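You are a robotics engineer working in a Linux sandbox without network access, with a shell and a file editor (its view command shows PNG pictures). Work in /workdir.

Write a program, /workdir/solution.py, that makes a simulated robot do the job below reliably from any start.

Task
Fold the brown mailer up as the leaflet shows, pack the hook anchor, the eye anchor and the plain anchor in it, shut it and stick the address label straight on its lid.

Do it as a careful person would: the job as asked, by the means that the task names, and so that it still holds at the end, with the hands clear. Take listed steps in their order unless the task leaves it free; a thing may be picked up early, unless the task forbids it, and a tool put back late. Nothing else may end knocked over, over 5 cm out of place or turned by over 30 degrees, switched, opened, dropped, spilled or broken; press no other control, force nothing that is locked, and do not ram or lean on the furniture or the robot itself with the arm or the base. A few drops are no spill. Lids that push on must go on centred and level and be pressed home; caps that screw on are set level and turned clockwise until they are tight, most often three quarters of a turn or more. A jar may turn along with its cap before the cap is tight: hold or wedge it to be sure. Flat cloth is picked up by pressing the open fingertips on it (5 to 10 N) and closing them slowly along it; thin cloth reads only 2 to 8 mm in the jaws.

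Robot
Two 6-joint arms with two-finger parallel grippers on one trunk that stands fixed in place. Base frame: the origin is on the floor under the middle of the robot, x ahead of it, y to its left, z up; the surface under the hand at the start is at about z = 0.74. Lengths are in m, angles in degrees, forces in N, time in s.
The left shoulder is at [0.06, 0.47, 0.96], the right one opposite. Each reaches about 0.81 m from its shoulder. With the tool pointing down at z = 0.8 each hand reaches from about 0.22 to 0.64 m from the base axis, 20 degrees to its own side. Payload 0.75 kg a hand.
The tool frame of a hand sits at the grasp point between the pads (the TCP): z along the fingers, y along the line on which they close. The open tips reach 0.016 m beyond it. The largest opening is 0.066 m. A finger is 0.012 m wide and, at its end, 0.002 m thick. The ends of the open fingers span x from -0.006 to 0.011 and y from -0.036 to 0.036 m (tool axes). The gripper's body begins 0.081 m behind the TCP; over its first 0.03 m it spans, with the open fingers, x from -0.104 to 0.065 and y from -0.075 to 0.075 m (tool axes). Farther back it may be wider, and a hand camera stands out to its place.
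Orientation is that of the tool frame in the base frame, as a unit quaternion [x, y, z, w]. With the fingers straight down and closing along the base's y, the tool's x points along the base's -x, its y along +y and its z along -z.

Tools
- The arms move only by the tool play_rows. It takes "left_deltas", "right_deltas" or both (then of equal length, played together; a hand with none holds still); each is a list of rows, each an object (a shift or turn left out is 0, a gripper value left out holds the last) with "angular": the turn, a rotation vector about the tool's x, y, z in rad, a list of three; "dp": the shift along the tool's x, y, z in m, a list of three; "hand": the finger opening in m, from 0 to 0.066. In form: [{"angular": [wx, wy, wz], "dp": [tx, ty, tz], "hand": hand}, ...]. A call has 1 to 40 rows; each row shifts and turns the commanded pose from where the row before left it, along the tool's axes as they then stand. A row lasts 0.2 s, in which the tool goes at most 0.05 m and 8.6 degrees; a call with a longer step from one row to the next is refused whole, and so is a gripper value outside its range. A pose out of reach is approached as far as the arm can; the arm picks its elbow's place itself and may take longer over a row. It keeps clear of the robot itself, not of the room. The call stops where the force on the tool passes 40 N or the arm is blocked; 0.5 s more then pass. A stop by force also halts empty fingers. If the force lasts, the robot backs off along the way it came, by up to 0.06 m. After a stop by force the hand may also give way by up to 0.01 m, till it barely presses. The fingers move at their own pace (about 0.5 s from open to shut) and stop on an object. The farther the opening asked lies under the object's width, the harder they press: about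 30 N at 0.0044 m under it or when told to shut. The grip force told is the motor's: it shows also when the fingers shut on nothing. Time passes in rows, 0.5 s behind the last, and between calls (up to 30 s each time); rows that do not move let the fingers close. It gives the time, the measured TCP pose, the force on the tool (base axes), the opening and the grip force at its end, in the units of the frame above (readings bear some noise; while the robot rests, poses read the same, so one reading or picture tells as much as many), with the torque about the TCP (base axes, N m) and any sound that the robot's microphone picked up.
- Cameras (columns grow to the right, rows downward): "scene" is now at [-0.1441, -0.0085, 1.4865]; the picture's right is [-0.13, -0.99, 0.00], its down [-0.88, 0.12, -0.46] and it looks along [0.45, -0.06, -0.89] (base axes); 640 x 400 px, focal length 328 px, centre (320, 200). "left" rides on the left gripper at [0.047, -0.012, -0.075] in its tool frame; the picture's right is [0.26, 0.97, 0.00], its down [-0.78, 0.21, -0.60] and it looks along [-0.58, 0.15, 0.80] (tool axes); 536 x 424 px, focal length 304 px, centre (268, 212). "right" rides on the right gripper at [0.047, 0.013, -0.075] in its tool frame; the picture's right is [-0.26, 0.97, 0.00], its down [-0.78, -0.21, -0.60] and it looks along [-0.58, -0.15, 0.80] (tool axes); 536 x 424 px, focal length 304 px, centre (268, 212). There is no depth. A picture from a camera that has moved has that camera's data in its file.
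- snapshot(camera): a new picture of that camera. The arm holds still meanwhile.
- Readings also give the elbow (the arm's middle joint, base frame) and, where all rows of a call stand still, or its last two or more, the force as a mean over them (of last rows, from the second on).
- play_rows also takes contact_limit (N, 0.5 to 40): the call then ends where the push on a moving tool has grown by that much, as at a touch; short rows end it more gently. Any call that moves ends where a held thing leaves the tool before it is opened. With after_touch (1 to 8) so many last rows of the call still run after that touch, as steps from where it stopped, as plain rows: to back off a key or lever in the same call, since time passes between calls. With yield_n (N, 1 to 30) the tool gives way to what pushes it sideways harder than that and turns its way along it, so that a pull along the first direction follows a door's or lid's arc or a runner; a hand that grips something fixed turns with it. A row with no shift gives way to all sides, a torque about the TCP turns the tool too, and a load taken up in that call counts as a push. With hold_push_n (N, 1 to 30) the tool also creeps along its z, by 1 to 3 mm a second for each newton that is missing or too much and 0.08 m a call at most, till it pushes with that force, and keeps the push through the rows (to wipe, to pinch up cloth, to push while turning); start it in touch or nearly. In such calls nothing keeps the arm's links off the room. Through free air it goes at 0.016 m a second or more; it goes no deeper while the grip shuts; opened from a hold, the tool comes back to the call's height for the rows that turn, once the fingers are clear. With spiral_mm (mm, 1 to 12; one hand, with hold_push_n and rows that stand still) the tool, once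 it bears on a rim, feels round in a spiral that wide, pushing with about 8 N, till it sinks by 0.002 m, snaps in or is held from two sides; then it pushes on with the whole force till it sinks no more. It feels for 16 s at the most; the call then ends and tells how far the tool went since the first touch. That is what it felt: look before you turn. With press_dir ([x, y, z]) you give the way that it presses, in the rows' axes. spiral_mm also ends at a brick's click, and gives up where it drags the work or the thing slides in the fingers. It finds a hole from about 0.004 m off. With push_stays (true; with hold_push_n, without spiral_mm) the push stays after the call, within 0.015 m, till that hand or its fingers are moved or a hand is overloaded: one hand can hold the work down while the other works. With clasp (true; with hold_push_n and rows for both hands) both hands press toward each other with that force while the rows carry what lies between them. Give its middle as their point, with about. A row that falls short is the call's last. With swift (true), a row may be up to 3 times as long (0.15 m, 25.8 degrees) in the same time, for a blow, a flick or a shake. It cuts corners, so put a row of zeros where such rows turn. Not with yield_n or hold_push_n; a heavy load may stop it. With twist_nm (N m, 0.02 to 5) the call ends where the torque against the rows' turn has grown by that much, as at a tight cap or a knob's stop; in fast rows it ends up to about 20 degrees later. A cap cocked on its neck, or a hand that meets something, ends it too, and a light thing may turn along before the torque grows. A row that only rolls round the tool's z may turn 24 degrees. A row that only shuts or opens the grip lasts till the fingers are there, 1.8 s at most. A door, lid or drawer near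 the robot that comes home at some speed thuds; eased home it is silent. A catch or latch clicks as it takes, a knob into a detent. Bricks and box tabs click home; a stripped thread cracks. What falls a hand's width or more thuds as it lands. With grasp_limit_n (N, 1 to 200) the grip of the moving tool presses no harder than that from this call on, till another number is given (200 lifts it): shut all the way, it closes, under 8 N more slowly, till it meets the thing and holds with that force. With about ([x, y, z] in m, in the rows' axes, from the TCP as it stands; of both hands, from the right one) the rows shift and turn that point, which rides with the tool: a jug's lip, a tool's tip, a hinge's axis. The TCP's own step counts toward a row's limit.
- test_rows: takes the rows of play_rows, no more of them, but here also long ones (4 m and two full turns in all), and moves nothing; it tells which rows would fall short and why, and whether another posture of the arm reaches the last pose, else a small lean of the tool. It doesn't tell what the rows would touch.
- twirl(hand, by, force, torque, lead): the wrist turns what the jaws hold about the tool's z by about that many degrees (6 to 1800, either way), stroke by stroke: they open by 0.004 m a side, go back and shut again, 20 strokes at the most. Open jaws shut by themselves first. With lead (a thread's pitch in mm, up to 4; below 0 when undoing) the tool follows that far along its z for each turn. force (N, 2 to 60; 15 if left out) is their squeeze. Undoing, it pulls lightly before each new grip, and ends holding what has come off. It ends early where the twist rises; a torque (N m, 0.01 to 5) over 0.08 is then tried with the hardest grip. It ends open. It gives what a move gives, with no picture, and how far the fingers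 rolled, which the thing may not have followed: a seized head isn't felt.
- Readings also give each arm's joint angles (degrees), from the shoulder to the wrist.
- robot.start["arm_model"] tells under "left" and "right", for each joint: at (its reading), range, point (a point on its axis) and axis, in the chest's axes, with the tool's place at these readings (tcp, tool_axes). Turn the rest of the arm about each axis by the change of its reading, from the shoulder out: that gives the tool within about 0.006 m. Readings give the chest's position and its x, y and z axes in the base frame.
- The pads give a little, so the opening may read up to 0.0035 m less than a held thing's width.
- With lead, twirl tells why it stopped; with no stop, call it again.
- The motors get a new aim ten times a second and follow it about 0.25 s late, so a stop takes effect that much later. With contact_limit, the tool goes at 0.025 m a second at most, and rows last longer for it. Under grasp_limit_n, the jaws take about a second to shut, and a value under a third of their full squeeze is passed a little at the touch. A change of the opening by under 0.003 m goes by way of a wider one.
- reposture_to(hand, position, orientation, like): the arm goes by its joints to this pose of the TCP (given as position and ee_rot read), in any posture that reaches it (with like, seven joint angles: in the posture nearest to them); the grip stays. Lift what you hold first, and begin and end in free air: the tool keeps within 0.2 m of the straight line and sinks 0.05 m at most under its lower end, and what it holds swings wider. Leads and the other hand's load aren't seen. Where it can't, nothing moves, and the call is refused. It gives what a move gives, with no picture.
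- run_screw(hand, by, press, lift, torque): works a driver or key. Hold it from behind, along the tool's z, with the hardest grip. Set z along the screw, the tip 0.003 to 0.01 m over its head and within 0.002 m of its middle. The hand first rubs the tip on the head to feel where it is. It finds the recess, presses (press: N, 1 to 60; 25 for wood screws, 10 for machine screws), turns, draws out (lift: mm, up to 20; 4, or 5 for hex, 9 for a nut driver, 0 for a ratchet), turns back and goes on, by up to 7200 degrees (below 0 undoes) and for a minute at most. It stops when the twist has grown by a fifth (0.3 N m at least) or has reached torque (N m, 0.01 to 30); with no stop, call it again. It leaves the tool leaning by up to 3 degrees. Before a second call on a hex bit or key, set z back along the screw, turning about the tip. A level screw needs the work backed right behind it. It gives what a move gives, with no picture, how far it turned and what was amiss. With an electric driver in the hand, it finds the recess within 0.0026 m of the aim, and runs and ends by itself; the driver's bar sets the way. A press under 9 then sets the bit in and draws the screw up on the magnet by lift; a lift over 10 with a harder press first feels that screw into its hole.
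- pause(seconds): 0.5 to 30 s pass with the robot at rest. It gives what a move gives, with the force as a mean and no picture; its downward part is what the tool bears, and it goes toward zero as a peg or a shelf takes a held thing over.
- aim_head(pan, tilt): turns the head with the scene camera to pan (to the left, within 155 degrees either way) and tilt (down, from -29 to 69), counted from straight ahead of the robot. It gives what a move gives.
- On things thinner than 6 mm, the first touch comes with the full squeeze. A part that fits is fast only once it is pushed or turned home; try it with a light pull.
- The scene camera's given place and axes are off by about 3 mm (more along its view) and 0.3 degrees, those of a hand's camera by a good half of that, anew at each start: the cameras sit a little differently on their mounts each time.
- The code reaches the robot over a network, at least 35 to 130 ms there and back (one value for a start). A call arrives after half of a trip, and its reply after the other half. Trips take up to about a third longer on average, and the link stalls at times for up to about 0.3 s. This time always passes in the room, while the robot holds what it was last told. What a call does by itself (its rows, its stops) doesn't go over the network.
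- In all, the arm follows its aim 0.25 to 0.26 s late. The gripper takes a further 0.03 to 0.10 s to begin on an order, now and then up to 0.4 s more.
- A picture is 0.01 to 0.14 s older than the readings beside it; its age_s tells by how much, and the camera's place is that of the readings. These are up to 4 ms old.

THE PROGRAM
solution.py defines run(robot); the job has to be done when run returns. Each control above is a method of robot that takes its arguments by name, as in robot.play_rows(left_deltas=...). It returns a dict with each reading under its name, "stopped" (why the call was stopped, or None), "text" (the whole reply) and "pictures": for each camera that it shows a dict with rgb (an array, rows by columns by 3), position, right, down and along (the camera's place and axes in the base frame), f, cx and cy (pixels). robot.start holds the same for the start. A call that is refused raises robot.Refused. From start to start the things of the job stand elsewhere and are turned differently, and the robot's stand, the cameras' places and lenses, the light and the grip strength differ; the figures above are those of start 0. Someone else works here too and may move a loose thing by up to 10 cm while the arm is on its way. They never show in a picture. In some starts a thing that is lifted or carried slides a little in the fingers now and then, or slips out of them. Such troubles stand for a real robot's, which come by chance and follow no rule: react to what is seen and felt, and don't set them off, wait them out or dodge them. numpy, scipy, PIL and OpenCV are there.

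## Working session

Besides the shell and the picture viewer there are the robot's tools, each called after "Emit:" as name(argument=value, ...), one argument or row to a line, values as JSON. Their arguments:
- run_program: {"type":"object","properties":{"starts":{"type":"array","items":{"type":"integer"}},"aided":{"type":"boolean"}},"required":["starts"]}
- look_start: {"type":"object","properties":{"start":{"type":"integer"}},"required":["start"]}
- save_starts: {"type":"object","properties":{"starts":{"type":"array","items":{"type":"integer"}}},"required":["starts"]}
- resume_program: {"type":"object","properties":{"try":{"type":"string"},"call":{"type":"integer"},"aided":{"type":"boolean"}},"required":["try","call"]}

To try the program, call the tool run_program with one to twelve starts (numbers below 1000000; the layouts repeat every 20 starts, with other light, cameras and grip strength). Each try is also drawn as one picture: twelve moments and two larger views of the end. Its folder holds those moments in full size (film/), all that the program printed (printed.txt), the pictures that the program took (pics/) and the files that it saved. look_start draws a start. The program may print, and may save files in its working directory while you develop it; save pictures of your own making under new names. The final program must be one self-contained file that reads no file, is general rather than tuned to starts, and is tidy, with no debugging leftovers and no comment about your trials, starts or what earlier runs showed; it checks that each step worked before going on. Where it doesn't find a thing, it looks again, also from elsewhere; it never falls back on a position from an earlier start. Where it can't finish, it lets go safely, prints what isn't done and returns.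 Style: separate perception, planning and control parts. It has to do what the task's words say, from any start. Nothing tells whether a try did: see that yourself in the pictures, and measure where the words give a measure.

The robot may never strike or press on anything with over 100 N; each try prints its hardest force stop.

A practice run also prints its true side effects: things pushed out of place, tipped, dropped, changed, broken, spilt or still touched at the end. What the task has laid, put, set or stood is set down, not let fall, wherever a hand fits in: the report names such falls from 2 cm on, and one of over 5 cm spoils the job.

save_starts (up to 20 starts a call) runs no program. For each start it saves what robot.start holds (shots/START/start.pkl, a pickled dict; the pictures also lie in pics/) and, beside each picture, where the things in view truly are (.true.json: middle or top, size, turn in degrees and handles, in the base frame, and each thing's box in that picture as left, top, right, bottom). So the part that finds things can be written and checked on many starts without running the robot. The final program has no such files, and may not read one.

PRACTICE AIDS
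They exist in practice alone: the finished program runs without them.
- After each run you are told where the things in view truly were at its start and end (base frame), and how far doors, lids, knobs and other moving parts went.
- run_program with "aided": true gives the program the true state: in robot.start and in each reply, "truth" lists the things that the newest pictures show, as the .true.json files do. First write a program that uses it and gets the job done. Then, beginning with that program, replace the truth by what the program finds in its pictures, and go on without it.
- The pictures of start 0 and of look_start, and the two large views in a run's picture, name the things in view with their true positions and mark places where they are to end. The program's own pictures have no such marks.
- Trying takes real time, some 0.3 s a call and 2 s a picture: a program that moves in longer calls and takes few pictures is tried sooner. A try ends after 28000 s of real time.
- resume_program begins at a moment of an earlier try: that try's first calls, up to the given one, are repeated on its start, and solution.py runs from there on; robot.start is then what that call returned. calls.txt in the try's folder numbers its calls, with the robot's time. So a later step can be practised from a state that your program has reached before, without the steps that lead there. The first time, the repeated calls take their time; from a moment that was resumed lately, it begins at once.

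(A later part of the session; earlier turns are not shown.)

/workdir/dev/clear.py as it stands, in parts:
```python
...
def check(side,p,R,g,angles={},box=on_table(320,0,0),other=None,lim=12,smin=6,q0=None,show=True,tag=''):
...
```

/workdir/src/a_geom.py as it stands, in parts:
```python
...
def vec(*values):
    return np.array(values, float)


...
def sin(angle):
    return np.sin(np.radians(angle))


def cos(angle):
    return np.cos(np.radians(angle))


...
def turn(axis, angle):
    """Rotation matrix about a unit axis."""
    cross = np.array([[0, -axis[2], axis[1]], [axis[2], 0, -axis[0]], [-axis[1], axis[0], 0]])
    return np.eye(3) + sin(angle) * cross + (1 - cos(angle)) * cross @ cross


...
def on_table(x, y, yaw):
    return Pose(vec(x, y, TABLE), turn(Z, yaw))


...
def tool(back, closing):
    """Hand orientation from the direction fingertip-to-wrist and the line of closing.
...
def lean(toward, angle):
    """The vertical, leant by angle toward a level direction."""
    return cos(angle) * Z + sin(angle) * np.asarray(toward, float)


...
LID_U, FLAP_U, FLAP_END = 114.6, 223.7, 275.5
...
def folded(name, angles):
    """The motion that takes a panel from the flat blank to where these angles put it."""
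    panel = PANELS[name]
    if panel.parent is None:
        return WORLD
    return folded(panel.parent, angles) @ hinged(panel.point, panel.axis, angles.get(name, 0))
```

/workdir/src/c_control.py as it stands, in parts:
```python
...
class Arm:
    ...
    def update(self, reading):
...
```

View /workdir/v/a.png

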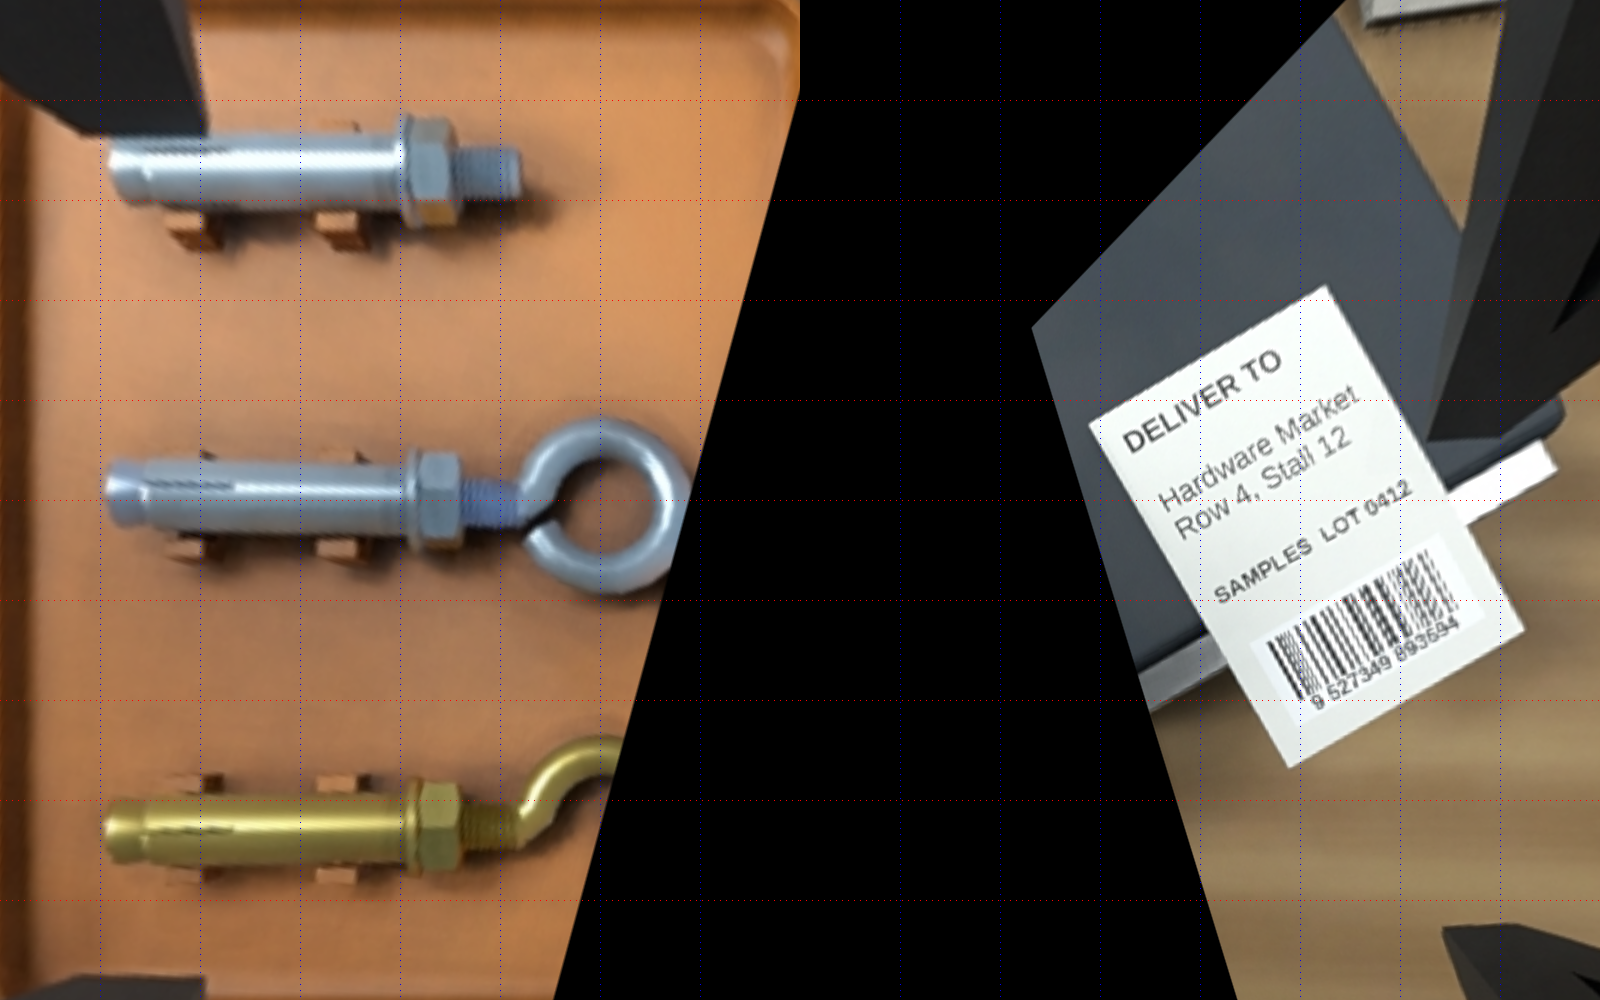

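View /workdir/v/b.png

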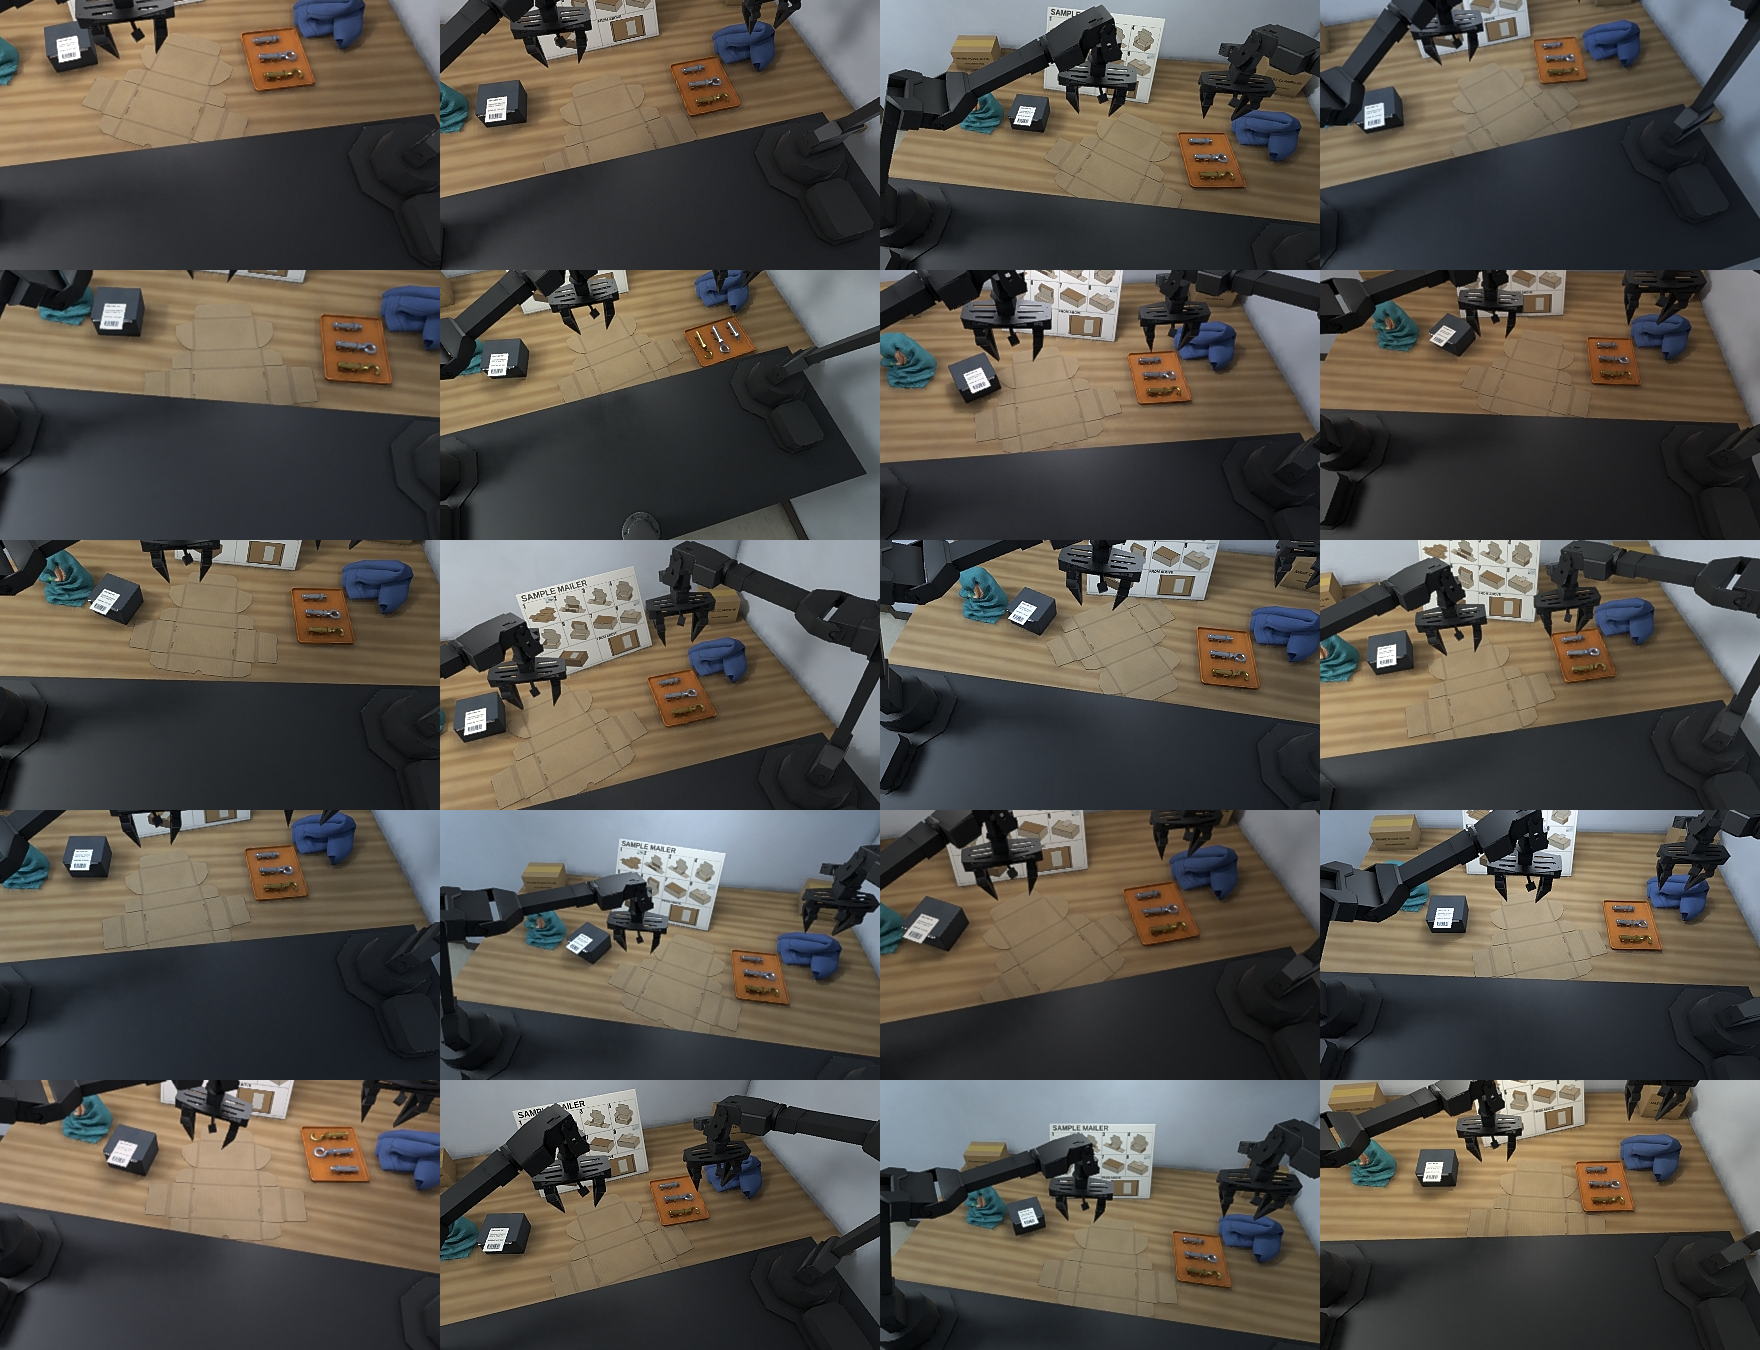

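```bash
cd /workdir; cat dev/clear.py dev/dry.py; echo; sed -n '/^def run(robot)/,$p' runs/029_start18/solution.py; sed -n '/^def run(robot)/,$p' runs/031_start18/solution.py
```

```text
# offline clearance checker
import sys; sys.path.insert(0,'/workdir/src')
exec(open('/workdir/src/a_geom.py').read()); exec(open('/workdir/src/c_control.py').read())
np.set_printoptions(precision=1,suppress=True,linewidth=200)
def poly_pts(o,step=4):
    lo,hi=o.min(0),o.max(0); g=np.stack(np.meshgrid(np.arange(lo[0],hi[0],step),np.arange(lo[1],hi[1],step)),-1).reshape(-1,2)
    c=o.astype(np.float32); g=g[[cv2.pointPolygonTest(c,(float(a),float(b)),False)>=0 for a,b in g]]
    e=np.vstack([np.linspace(a,b,int(np.linalg.norm(b-a)/2)+2) for a,b in zip(o,np.roll(o,-1,0))])
    P=np.vstack([g,e]); return np.c_[P,np.full(len(P),1.5)]
PTS={n:poly_pts(p.outline) for n,p in PANELS.items()}
BOXES={'rail':((-34.5,25.5),(-75,75),(92,122)),'housing':((-106.5,-30),(-35,35),(100,150)),'cam':((25,60),(-25,25),(80,104)),'body':((-34,30),(-45,45),(122,216))}
def gdist(P,g,smin=0):
    x,y,s=P[:,0],abs(P[:,1])-g/2,-P[:,2]; D={}
    D['finger']=np.max([smin-s,s-92,(abs(x)-5-.36*s)*.94,abs(x)-30,.096*np.maximum(s-10,0)-y,(y-2-.46*s)*.91,y-30],0)
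    for n,b in BOXES.items():
        d=np.stack([np.maximum(r[0]-c,c-r[1]) for r,c in zip(b,(x,P[:,1],s))]); D[n]=np.where(d.max(0)>0,np.linalg.norm(np.maximum(d,0),axis=0),d.max(0))
    return D
def gpts(g):
    P=[]
    for s in np.arange(0,93,6.):
        for sg in (1,-1):
            for a in (1,0,-1):
                w=min(30,5+.36*s); P+=[(a*w,sg*(g/2+.096*max(s-10,0)),-s),(a*w,sg*(g/2+min(30,2+.46*s)),-s)]
    for b in BOXES.values():
        G=np.stack(np.meshgrid(*[np.linspace(r[0],r[1],int((r[1]-r[0])/12)+2) for r in b]),-1).reshape(-1,3)*[1,1,-1]; P+=list(G)
    return np.array(P)
def nm(n): return n if isinstance(n,str) else n[0]+''.join('+' if k>0 else '-' for k in n[1:])
Q0={1:vec(40,20,90,0,60,40),-1:vec(40,20,90,0,60,40)}
def check(side,p,R,g,angles={},box=on_table(320,0,0),other=None,lim=12,smin=6,q0=None,show=True,tag=''):
    T=Pose(np.asarray(p,float),R); out={}
    for n in PANELS:
        D=gdist(T.inv(folded(n,angles)(PTS[n])),g,smin)
        k=min(D,key=lambda k:D[k].min()); out[nm(n)+':'+k]=D[k].min()-1.5
    G=gpts(g); far=G[:,2]<-30; W=(box@T)(G)
    out['table']=W[far,2].min()-TABLE
    out['plate']=np.maximum(W[:,0]-180,W[:,2]-830).min()
    out['tray']=np.max([W[:,1]+230,W[:,2]-np.where(W[:,1]<-255,775,757),240-W[:,0]],0).min()
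    out['feeder']=np.max([190-W[:,1],W[:,2]-817,345-W[:,0]],0).min()
    if other is not None:
        D=gdist(T.inv(Pose(np.asarray(other[0],float),other[1])(gpts(other[2]))),g); out['other']=min(d.min() for d in D.values())-10
    q=inverse(side,box@T,Q0[side] if q0 is None else q0)
    if show: print(tag,np.round(p),'q',None if q is None else np.round(q).astype(int),' '.join(f'{k}={v:.0f}' for k,v in out.items() if v<lim))
    return out,q
# dry run of solution.py with a robot that follows its commands exactly
import sys,io,contextlib
exec(open('/workdir/dev/clear.py').read())
G=dict(); exec(compile(open('/workdir/solution.py').read(),'solution.py','exec'),G)
class Fake:
    class Refused(Exception): pass
    def __init__(s): s.start={}; s.t=0; s.A=None; s.worst={}
    def reply(s):
        r={'stopped':None,'text':'','pictures':{}}
        for sd,a in s.A.arm.items():
            q=s.q.get(sd); q=a.q_goal if q is None else q
            T=forward(sd,q)@Pose(-TIP,np.eye(3))
            r.update({a.name+'_position':T.p/1000,a.name+'_ee_rot':Rotation.from_matrix(T.R).as_quat(),a.name+'_width':max(a.gap,0)/1000,a.name+'_ft_force':[0,0,0],a.name+'_joint angles':np.insert(q,2,0),a.name+'_grip_force':0})
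        s.q={}; return r
    q={}
    def play_rows(s,**k): s.t+=0.7+0.2*len(k.get('left_deltas') or k.get('right_deltas')); return s.reply()
    def pause(s,seconds): s.t+=seconds; return s.reply()
    def reposture_to(s,hand,like,**k): s.t+=4; s.q={1 if hand=='left' else -1:np.delete(like,2)}; return s.reply()
    def snapshot(s,camera): return s.reply()
    def aim_head(s,**k): return s.reply()
F=Fake(); load0=G['load']
def load(robot,*a): F.A=load0(robot,*a); return F.A
G['load']=load
for n in ('look','snap','rebox','log','tips','save'): G[n]=lambda *a,**k:None
row0=G['Arm'].row_to; seen={}
def row_to(self,goal,gap,force):
    import traceback
    where=' '.join(f'{f.name}:{f.lineno}' for f in traceback.extract_stack() if f.filename=='solution.py' and f.name not in('go','move','play','row'))
    q=inverse(self.side,goal,self.q_goal)
    if q is None or (q<JOINT_LOW).any() or (q>JOINT_HIGH).any(): print('REACH',where,F.A.frame.inv(goal.p),q)
    r=row0(self,goal,gap,force)
    P=gpts(gap); W=goal(P); far=P[:,2]<-30; o=F.A.arm[-self.side]
    m=dict(table=W[far,2].min()-TABLE,plate=np.maximum(W[:,0]-180,W[:,2]-830).min(),tray=np.max([W[:,1]+230,W[:,2]-np.where(W[:,1]<-255,775,757),240-W[:,0]],0).min(),feeder=np.max([190-W[:,1],W[:,2]-817,345-W[:,0]],0).min(),
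       other=min(d.min() for d in gdist(goal.inv(o.goal(gpts(o.gap))),gap).values())-5,joint=min((q-JOINT_LOW).min(),(JOINT_HIGH-q).min()),q5=abs(q[4]))
    for k,v in m.items():
        if v<8 and v<seen.get((where,k),(99,))[0]: seen[where,k]=(v,F.A.frame.inv(goal.p).round(),q.round())
    return r
G['Arm'].row_to=row_to
try: G['run'](F)
finally:
    for (w,k),v in seen.items(): print(k,round(v[0]),w,v[1],v[2] if k in('joint','q5') else '')
    print('time',round(F.t))

def run(robot):
    A=load(robot,'018',12)
    drag2(A,on_table(340,25,0))
    save(A,'P1')
    A.move(RIGHT,Way(vec(-80,-118,70)))
    hold(A,LEFT,25,30,gap=0,back=lean(V,35),closing=V)
    nip(A,RIGHT,vec(-80,-148,0),-V,25,closing=-1,tag='ear')
    rebox(A); log(A,'nipped'); save(A)
    side=RIGHT; ear=('ear',FRONT,side); out=-V; hinge=vec(-80,-95,1.5)
    def Rr(th,ph,psi): return folded(ear,{'front':th,ear:ph}).R@tool(cos(psi)*side*V-sin(psi)*U,Z)
    def G(th,ph,psi): return folded(ear,{'front':th,ear:ph})(vec(-80,side*118,1.5)),Rr(th,ph,psi)
    R=Rr(15,45,15); g=36; off=R[:,1]*g/2
    s=hinge+65*out+off
    A.move(side,Way(s+110*Z,None,g),grasp_limit_n=200)
    A.reposture(side,s+90*Z,R,vec(46,28,136,127,32,-65)); print(A.arm[side].q); A.arm[side].bias[3:]=0
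    A.move(side,Way(s+50*Z,R),Way(s+14*Z),learn=True)
    look(A,side)
    go(A,side,Way(s+5*Z,R),learn=True,tag='low')
    go(A,side,Way(s+0.5*Z,speed=3),Way(hinge+48*out+off+0.5*Z,speed=3),tag='under')
    def P(a,r): return hinge+r*(cos(a)*out+sin(a)*Z)+1.5*(sin(a)*out-cos(a)*Z)+off
    go(A,side,*[Way(P(a,r),speed=6) for a,r in ((15,45),(30,38),(45,24))],tag='scoop')
    go(A,side,Way(G(0,48,15)[0],gap=4,speed=4),Way(*G(15,45,15),gap=0,speed=4),Way(),Way(),tag='pinch')
    snap(A,'right','pinch'); save(A,'pinched')
    for a in ((30,44,25),(50,32,35),(70,20,45),(90,-4,55),(110,-20,55),(130,-28,55),(156,-28,55)):
        go(A,side,Way(*G(*a),speed=4),tag=str(a))
    A.wait(6); snap(A,'scene','s150'); snap(A,'right','r150'); log(A,'held',[side])
    go(A,side,*[Way(*G(*a),speed=6) for a in ((130,-25,55),(110,-15,55),(90,0,55))],tag='back')
    p,R=G(90,0,55)
    go(A,side,Way(gap=30),Way(),Way(p-50*R[:,2],speed=10),tag='out')
    snap(A,'scene','end'); log(A,'end'); save(A,'end')
def run(robot):
    A=load(robot,'029',48)
    side=RIGHT
    A.move(side,Way(vec(0,-150,130)))
    A.reposture(side,vec(80,-118,80),tool(Z,V),NORMAL); A.arm[side].bias[3:]=0
    unhold(A,LEFT,30); hold(A,LEFT,5,20,gap=0,back=lean(V,20),closing=V)
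    nip(A,RIGHT,vec(80,-148,0),-V,25,closing=-1,tag='ear')
    ear=('ear',BACK,side); out=-V; hinge=vec(80,-95,1.5)
    def Rr(th,ph,psi=35): return folded(ear,{'back':th,ear:ph}).R@tool(cos(psi)*side*V+sin(psi)*U,Z)
    def G(th,ph): return folded(ear,{'back':th,ear:ph})(vec(80,side*118,1.5)),Rr(th,ph)
    R=Rr(25,45); g=36; off=R[:,1]*g/2
    s=hinge+65*out+off
    A.move(side,Way(s+110*Z,None,g),grasp_limit_n=200)
    A.reposture(side,s+90*Z,R,vec(30,50,80,-130,-70,150)); A.arm[side].bias[3:]=0
    A.move(side,Way(s+50*Z,R),Way(s+14*Z),learn=True)
    look(A,side)
    go(A,side,Way(s+5*Z,R),learn=True,tag='low')
    def P(a,r): return hinge+r*(cos(a)*out+sin(a)*Z)+1.5*(sin(a)*out-cos(a)*Z)+off
    go(A,side,Way(s+0.5*Z,speed=3),Way(hinge+48*out+off+0.5*Z,speed=3),*[Way(P(a,r),speed=6) for a,r in ((15,45),(30,38),(45,24))],tag='scoop')
    go(A,side,Way(G(0,48)[0],gap=4,speed=4),Way(*G(20,42),gap=0,speed=4),Way(),Way(),tag='pinch')
    go(A,side,Way(*G(50,18),speed=4),tag='50')
    unhold(A,LEFT,40); hold(A,LEFT,-20,204,gap=0,back=lean(V,10),closing=V)
    go(A,side,*[Way(*G(*a),speed=4) for a in ((70,5),(90,0),(110,-5),(130,-15),(140,-20),(155,-28))],tag='155')
    A.wait(6); snap(A,'scene','s150'); log(A,'held',[side])
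    go(A,side,*[Way(*G(th,ph),speed=6) for th,ph in ((130,-15),(110,-5),(90,0))],tag='back')
    p,R=G(90,0)
    go(A,side,Way(gap=30),Way(),Way(p-50*R[:,2],speed=10),tag='out')
    rebox(A,1,.5); log(A,'walls'); save(A,'walls')
    R=ori(side,0,50,0)
    A.move(side,Way(vec(85,-165,55),R,0),Way(ear_pt(BACK,side,-10,20)),learn=True)
    look(A,side)
    go(A,side,*[Way(ear_pt(BACK,side,ph,o),R,speed=8) for ph,o in ((0,14),(20,10),(45,6),(70,4),(95,4))],tag='push1')
    go(A,side,Way(ear_pt(BACK,side,50,12)),Way(vec(20,-175,80)),tag='out')
    R=ori(side,80,30,0)
    A.reposture(side,vec(10,-150,90),R,NORMAL); A.arm[side].bias[3:]=0
    A.move(side,Way(ear_pt(BACK,side,35,14,z=70),R),learn=True)
    look(A,side)
    for aa in (((35,14),(70,10),(100,8)),((130,8),),((155,6),)): go(A,side,*[Way(ear_pt(BACK,side,ph,o),R,speed=8) for ph,o in aa],tag='push2')
    A.wait(4); log(A)
    go(A,side,*[Way(ear_pt(BACK,side,ph,o),R,speed=12) for ph,o in ((130,8),(100,8),(75,10))],Way(ear_pt(BACK,side,75,10,z=75)),tag='free')
    R=ori(side,70,10,0)
    A.move(side,Way(ear_pt(FRONT,side,-10,16,z=75),R),learn=True)
    look(A,side)
    for aa in (((-10,16),(10,15),(30,16),(60,16),(90,16)),((125,20),),((155,18),)): go(A,side,*[Way(ear_pt(FRONT,side,ph,o),R,speed=8) for ph,o in aa],tag='push')
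    A.wait(4); log(A)
    go(A,side,*[Way(ear_pt(FRONT,side,ph,o),R,speed=12) for ph,o in ((125,20),(100,18),(75,18))],Way(ear_pt(FRONT,side,75,18,z=75)),tag='free')
    rebox(A,1,.5); log(A,'ears'); save(A,'ears')
```

```bash
cd /workdir; cat > dev/lid.py <<'E'
exec(open('/workdir/dev/clear.py').read())
def ori(side,az,ln,roll):
    d=cos(az)*side*V-sin(az)*U
    return turn(np.cross(Z,d),ln)@turn(Z,side*roll)@tool(Z,side*U)
S={'front':87,'back':84}
for s in (1,-1):
    S.update({('ear',1,s):90,('ear',-1,s):90,('outer',s):90,('top',s):90,('inner',s):90})
box=on_table(385,0,0)
print('place')
for u,v,l in ((27,-2,25),(27,-2,22),(25,-2,20),(-17,-2,0),(-17,-2,-3),(5,44,13)):
    for z in (7,40,90):
        R=tool(lean(-U,l),-U)
        check(-1,vec(u,v,z),R,22,S,box,q0=vec(40,20,90,0,60,-40),tag=f'l{l}')
print('wing')
def ang(th,ph,ps=0):
    b=np.interp(th,(-6,5),(84,88)); return {**S,'back':b,'lid':th+90-b,('wing',1):ph,('wing',-1):ph,'flap':ps}
for ln,roll in ((48,0),(48,-30),(55,-60)):
  for side in (-1,):
    for th,ph,o,d,a in ((-6,-12,20,34,68),(0,15,14,34,68),(5,35,11,33,68),(12,55,8,32,68),(15,80,5,30,68),(15,102,4,30,70),(35,102,4,28,72),(58,102,4,28,72)):
        A=ang(th,ph); p=folded(('wing',side),A)(vec(LID_U+a,side*(87+d),1.5-o))
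        check(side,p,ori(side,0,ln,roll),0,A,box,q0=vec(35,35,110,90,35,-100) if roll==0 else vec(35,35,110,-90,-35,0),tag=f'{ln} {roll} {th} {ph}',smin=0)
print('flap')
H=(vec(-20,-95,61),tool(lean(-V,25),-V),3)
for cl in (U,-U):
  for th,ps,l,r in ((45,0,-5,30),(52,30,0,30),(54,60,8,30),(54,85,15,28),(55,106,22,26),(64,106,25,24),(72,104,25,22),(76,100,25,20)):
    A=ang(th,88,ps); R=tool(lean(-U,l),cl); g=45; p=folded('flap',A)(vec(FLAP_U+r,0,-1.5))+R[:,1]*np.sign(cl[0])*g/2
    check(1,p,R,g,A,box,other=H,q0=vec(40,20,90,0,60,-40 if cl[0]>0 else 130),tag=f'{th} {ps}',smin=0)
E
python3 dev/lid.py
```

```text
place
l25 [27. -2.  7.] q [ 61  54  66 -28  52 -13] base:finger=3 front:rail=6 lid:rail=12
l25 [27. -2. 40.] q [ 61  50  66 -27  55 -15] 
l25 [27. -2. 90.] q [ 61  46  64 -25  60 -18] 
l22 [27. -2.  7.] q [ 60  54  63 -24  53 -17] base:finger=4 front:rail=9 lid:rail=5
l22 [27. -2. 40.] q [ 60  51  63 -23  57 -19] lid:rail=9
l22 [27. -2. 90.] q [ 60  47  62 -22  62 -21] 
l20 [25. -2.  7.] q [ 60  55  62 -21  55 -19] base:finger=4 lid:rail=3
l20 [25. -2. 40.] q [ 60  51  62 -20  58 -21] lid:rail=7
l20 [25. -2. 90.] q [ 60  47  60 -19  64 -23] 
l0 [-17.  -2.   7.] q [ 57  57  54   0  68 -33] base:finger=10 front:finger=3 lid:rail=7
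l0 [-17.  -2.  40.] q [ 57  54  54   0  72 -33] lid:rail=11
l0 [-17.  -2.  90.] q [ 57  50  51   0  79 -33] 
l-3 [-17.  -2.   7.] q [ 56  59  51   3  72 -35] base:finger=9 front:finger=7 lid:rail=2
l-3 [-17.  -2.  40.] q [ 56  56  50   3  75 -35] lid:rail=6
l-3 [-17.  -2.  90.] q [ 56  52  47   3  82 -34] flap:rail=11
l13 [ 5. 44.  7.] q [ 61  66  38 -12  70 -25] base:finger=6 front:finger=9 lid:rail=9
l13 [ 5. 44. 40.] q [ 61  63  38 -12  74 -26] 
l13 [ 5. 44. 90.] q [ 61  60  33 -12  81 -27] 
wing
48 0 -6 -12 [  96. -116.  124.] q [  25   33   90   60   51 -103] wing-:finger=-1
48 0 0 15 [  65. -123.  127.] q [  26   28   99   63   49 -107] wing-:finger=4
48 0 5 35 [  43. -120.  126.] q [  28   26  104   66   46 -109] wing-:finger=5
48 0 12 55 [  23. -112.  122.] q [  30   24  107   69   44 -111] wing-:finger=3
48 0 15 80 [ 13. -97. 118.] q [  32   25  108   70   42 -111] wing-:finger=0
48 0 15 102 [ 11. -85. 119.] q [  34   25  106   70   41 -109] lid:finger=7 wing-:finger=-0
48 0 35 102 [ -6. -85. 102.] q [  35   25  110   76   39 -115] lid:finger=4 wing-:finger=-1
48 0 58 102 [-17. -85.  74.] q [  36   28  113   83   37 -124] lid:finger=3 wing-:finger=-1 outer-:finger=12 top-:finger=9 inner-:finger=9
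48 -30 -6 -12 [  96. -116.  124.] q [  25   33   91 -119  -51   46] wing-:finger=-4
48 -30 0 15 [  65. -123.  127.] q [  26   28   99 -117  -48   43] wing-:finger=0
48 -30 5 35 [  43. -120.  126.] q [  28   25  104 -114  -46   41] wing-:finger=3
48 -30 12 55 [  23. -112.  122.] q [  30   24  108 -111  -44   39] wing-:finger=2
48 -30 15 80 [ 13. -97. 118.] q [  33   25  108 -109  -42   39] wing-:finger=0
48 -30 15 102 [ 11. -85. 119.] q [  34   25  107 -110  -41   41] wing-:finger=-0
48 -30 35 102 [ -6. -85. 102.] q [  36   25  111 -104  -39   35] lid:finger=4 wing-:finger=-1
48 -30 58 102 [-17. -85.  74.] q [ 37  28 113 -96 -37  26] lid:finger=1 wing-:finger=-1 outer-:finger=8 top-:finger=7 inner-:finger=7
55 -60 -6 -12 [  96. -116.  124.] q [  23   34   94 -109  -53    6] wing-:finger=-2
55 -60 0 15 [  65. -123.  127.] q [  24   29  102 -106  -51    1] wing-:finger=3
55 -60 5 35 [  43. -120.  126.] q [  25   27  107 -103  -49   -1] wing-:finger=4
55 -60 12 55 [  23. -112.  122.] q [ 28  26 111 -99 -47  -4] wing-:finger=2
55 -60 15 80 [ 13. -97. 118.] q [ 30  26 111 -97 -45  -5] wing-:finger=1
55 -60 15 102 [ 11. -85. 119.] q [ 32  26 110 -97 -44  -3] lid:finger=12 wing-:finger=1
55 -60 35 102 [ -6. -85. 102.] q [ 33  27 114 -91 -43 -10] lid:finger=12 wing-:finger=0
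55 -60 58 102 [-17. -85.  74.] q [ 34  30 116 -84 -43 -18] lid:finger=7 wing-:finger=0 outer-:finger=8 top-:finger=7 inner-:finger=7
flap
45 0 [-15.   0. 158.] q [ 55  54  31   4  98 -34] flap:finger=0
52 30 [-34.   0. 134.] q [ 58  46  50   0  83 -32] lid:finger=10 flap:finger=1 other=8
54 60 [-36.   0. 117.] q [ 61  43  60  -7  73 -27] lid:finger=4 flap:finger=1 other=-0
54 85 [-29.   0. 110.] q [ 63  42  65 -15  67 -22] lid:finger=5 flap:finger=1 other=-6
55 106 [-21.   0. 107.] q [ 65  41  69 -22  62 -16] lid:finger=8 flap:finger=2 other=-12
64 106 [-26.   0.  94.] q [ 66  41  72 -27  59 -11] lid:finger=6 flap:finger=1 other=-21
72 104 [-29.   0.  81.] q [ 67  42  73 -27  58 -10] lid:finger=6 flap:finger=2 other=-20
76 100 [-31.   0.  76.] q [ 67  42  74 -28  57  -9] front:finger=7 lid:finger=5 flap:finger=1 other=-19
45 0 [-15.   0. 158.] q [ 55  51  37   4  95 145] flap:finger=0
52 30 [-34.   0. 134.] q [ 58  44  54   0  82 148] lid:finger=10 flap:finger=1 other=11
54 60 [-36.   0. 117.] q [ 61  41  63  -7  72 153] lid:finger=4 flap:finger=1 other=4
54 85 [-29.   0. 110.] q [ 63  40  68 -15  66 158] lid:finger=5 flap:finger=1 other=0
55 106 [-21.   0. 107.] q [ 64  39  71 -23  61 164] lid:finger=8 flap:finger=2 other=-3
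64 106 [-26.   0.  94.] q [ 66  40  75 -27  58 169] lid:finger=6 flap:finger=1 other=-4
72 104 [-29.   0.  81.] q [ 66  40  76 -28  56 170] lid:finger=6 flap:finger=2 other=-4
76 100 [-31.   0.  76.] q [ 67  41  76 -28  56 171] front:finger=7 lid:finger=5 flap:finger=1 other=-4
```

```bash
cd /workdir; ls; ls runs | tail -5; wc -l src/*.py; cat mk.sh; cat src/a_geom.py
```

```text
dev
mk.sh
mont.py
pics
runs
shots
solution.py
src
start0
v
040_start18
041_start18
042_start18
043_start18
044_start18
  229 src/a_geom.py
  306 src/b_percept.py
  191 src/c_control.py
  336 src/z_dev.py
 1062 total
#!/bin/bash
cd /workdir; cat src/a_geom.py src/b_percept.py src/c_control.py src/z_dev.py - > solution.py
"""Folds a roll-end mailer, packs three anchors in it, shuts it and labels it.

Lengths are in mm and angles in degrees. The mailer's frame has its origin on the table
under the middle of the base, u (x) toward the lid, v (y) to the left and z up.
"""
import re
from collections import namedtuple

import cv2
import numpy as np
from scipy import ndimage
from scipy.optimize import least_squares, minimize
from scipy.spatial.transform import Rotation

# ======================================================================================
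# Geometry
# ======================================================================================

U, V, Z = np.eye(3)
LEFT, RIGHT = 1, -1
HAND = {LEFT: 'left', RIGHT: 'right'}
TABLE = 740.0


def vec(*values):
    return np.array(values, float)


def unit(v):
    return np.asarray(v, float) / np.linalg.norm(v)


def at_most(v, length):
    return v * min(1, length / max(np.linalg.norm(v), 1e-9))


def sin(angle):
    return np.sin(np.radians(angle))


def cos(angle):
    return np.cos(np.radians(angle))


def atan2(y, x):
    return np.degrees(np.arctan2(y, x))


def wrap(angle):
    return (angle + 180) % 360 - 180


def steps(start, end, most):
    """Evenly spaced values after start, up to and with end, at most `most` apart."""
    return np.linspace(start, end, max(1, int(np.ceil(abs(end - start) / most))) + 1)[1:]


def turn(axis, angle):
    """Rotation matrix about a unit axis."""
    cross = np.array([[0, -axis[2], axis[1]], [axis[2], 0, -axis[0]], [-axis[1], axis[0], 0]])
    return np.eye(3) + sin(angle) * cross + (1 - cos(angle)) * cross @ cross


def rotvec(matrix):
    return Rotation.from_matrix(matrix).as_rotvec()


def from_rotvec(vector):
    return Rotation.from_rotvec(vector).as_matrix()


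class Pose(namedtuple('Pose', 'p R')):
    """A place and an orientation; also the map from that frame to its parent's."""

    def __matmul__(self, other):
        return Pose(self.p + self.R @ other.p, self.R @ other.R)

    def __call__(self, points):
        return np.asarray(points, float) @ self.R.T + self.p

    @property
    def inv(self):
        return Pose(-self.R.T @ self.p, self.R.T)

    @property
    def yaw(self):
        return atan2(self.R[1, 0], self.R[0, 0])


WORLD = Pose(np.zeros(3), np.eye(3))


def on_table(x, y, yaw):
    return Pose(vec(x, y, TABLE), turn(Z, yaw))


def hinged(point, axis, angle):
    """The motion that turns by angle about a line."""
    R = turn(axis, angle)
    return Pose(point - R @ point, R)


def tool(back, closing):
    """Hand orientation from the direction fingertip-to-wrist and the line of closing.

    The hand's camera lies on the side back x closing, its bulky housing opposite."""
    z = -unit(back)
    y = unit(closing - z * (closing @ z))
    return np.column_stack([np.cross(y, z), y, z])


def lean(toward, angle):
    """The vertical, leant by angle toward a level direction."""
    return cos(angle) * Z + sin(angle) * np.asarray(toward, float)


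# ======================================================================================
# The arms' kinematics
# ======================================================================================

TIP = vec(3.6, 0, 16)                   # the shut fingertips, from the TCP in tool axes
UPPER_ARM, FOREARM, WRIST_TO_TCP = vec(59.55, 0, 300), 300.0, 200.0
JOINT_LOW, JOINT_HIGH = vec(-175, -104, 2, -175, -105, -175), vec(175, 70, 178, 175, 126, 175)


def shoulder(side):
    return vec(60, 470 * side, 960)


def chain(side, q):
    """Fingertip pose, and each joint's place and axis, at joint angles q."""
    p, R, joints = shoulder(side), np.eye(3), []
    links = (0 * Z, UPPER_ARM, FOREARM * Z, 0 * Z, 0 * Z, WRIST_TO_TCP * Z + TIP)
    for axis, angle, link in zip((-side * Z, V, V, -side * Z, V, -side * Z), q, links):
        joints.append((p, R @ axis))
        R = R @ turn(axis, angle)
        p = p + R @ link
    return Pose(p, R), joints


def forward(side, q):
    return chain(side, q)[0]


def jacobian(side, q):
    """Fingertip shift per radian of each joint."""
    tip, joints = chain(side, q)
    return np.column_stack([np.cross(axis, tip.p - p) for p, axis in joints])


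def inverse(side, pose, near):
    """Joint angles for a fingertip pose, in the posture next to `near`; None if too far."""
    wrist = pose(-TIP - WRIST_TO_TCP * Z) - shoulder(side)
    upper, kink = np.linalg.norm(UPPER_ARM), atan2(UPPER_ARM[0], UPPER_ARM[2])
    bend = (wrist @ wrist - upper ** 2 - FOREARM ** 2) / (2 * upper * FOREARM)
    if abs(bend) > 1:
        return None
    bend = np.degrees(np.arccos(bend))
    yaw = atan2(wrist[1], wrist[0])
    lift = (atan2(np.hypot(*wrist[:2]), wrist[2]) - kink
            - atan2(FOREARM * sin(bend), upper + FOREARM * cos(bend)))
    M = (turn(Z, yaw) @ turn(V, lift + bend + kink)).T @ pose.R
    q = vec(-side * yaw, lift, bend + kink, -side * atan2(M[1, 2], M[0, 2]),
            np.degrees(np.arccos(np.clip(M[2, 2], -1, 1))), -side * atan2(M[2, 1], -M[2, 0]))
    options = [near + wrap(x - near) for x in (q, q + vec(0, 0, 0, 180, -2 * q[4], 180))]
    return min(options, key=lambda x: np.abs(x - near).sum())


# ======================================================================================
# The mailer
# ======================================================================================

CARD = 3.0
WALL_U, EAR_V, SIDE_V, WING_V = 56.5, 95.0, 98.3, 87.0     # creases of the flat blank
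TOP_V, INNER_V, INNER_END = 156.5, 163.2, 218.5
LID_U, FLAP_U, FLAP_END = 114.6, 223.7, 275.5
FRONT, BACK = -1, 1

Panel = namedtuple('Panel', 'parent point axis outline')


def build_panels():
    """Every panel's parent, crease and outline (u, v) in the flat blank, parents first."""
    panels = {}

    def add(name, parent, point, outward, outline):
        panels[name] = Panel(parent, vec(*point, CARD / 2), np.cross(outward, Z),
                             np.array(outline, float))

    def mirrored(half):
        return half + [(u, -v) for u, v in reversed(half)]

    add('base', None, (0, 0), U, mirrored([(-WALL_U, SIDE_V), (WALL_U, SIDE_V)]))
    add('front', 'base', (-WALL_U, 0), -U, mirrored(
        [(-104, 0.1), (-107, 7.5), (-LID_U, 10.5), (-LID_U, EAR_V), (-WALL_U, EAR_V)]))
    add('back', 'base', (WALL_U, 0), U, mirrored([(WALL_U, EAR_V), (LID_U, EAR_V)]))
    add('lid', 'back', (LID_U, 0), U, mirrored([(LID_U, WING_V), (FLAP_U, WING_V)]))
    add('flap', 'lid', (FLAP_U, 0), U, mirrored(
        [(FLAP_U, 82), (253.5, 82), (262, 80.3), (269, 75.5), (273.8, 68.5), (FLAP_END, 60)]))
    ear = [(59, EAR_V), (59, 144), (63, 148), (96.5, 148), (110.5, 123), (112.5, EAR_V)]
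    wing = [(118, WING_V), (121, 100), (128, 111), (140, 123), (152, 131), (163, 135.5),
            (200, 135.5), (216, WING_V)]
    for side in (LEFT, RIGHT):
        def strip(v0, half0, v1, half1):
            return [(-half0, side * v0), (-half1, side * v1), (half1, side * v1),
                    (half0, side * v0)]

        for end, wall in ((FRONT, 'front'), (BACK, 'back')):
            add(('ear', end, side), wall, (0, side * EAR_V), side * V,
                [(end * u, side * v) for u, v in ear])
        add(('wing', side), 'lid', (0, side * WING_V), side * V, [(u, side * v) for u, v in wing])
        add(('outer', side), 'base', (0, side * SIDE_V), side * V,
            strip(SIDE_V, 57.5, TOP_V, 57.5))
        add(('top', side), ('outer', side), (0, side * TOP_V), side * V,
            strip(TOP_V, 57.5, INNER_V, 54))
        add(('inner', side), ('top', side), (0, side * INNER_V), side * V,
            strip(INNER_V, 54, INNER_END, 52))
    return panels


PANELS = build_panels()


def folded(name, angles):
    """The motion that takes a panel from the flat blank to where these angles put it."""
    panel = PANELS[name]
    if panel.parent is None:
        return WORLD
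    return folded(panel.parent, angles) @ hinged(panel.point, panel.axis, angles.get(name, 0))
```

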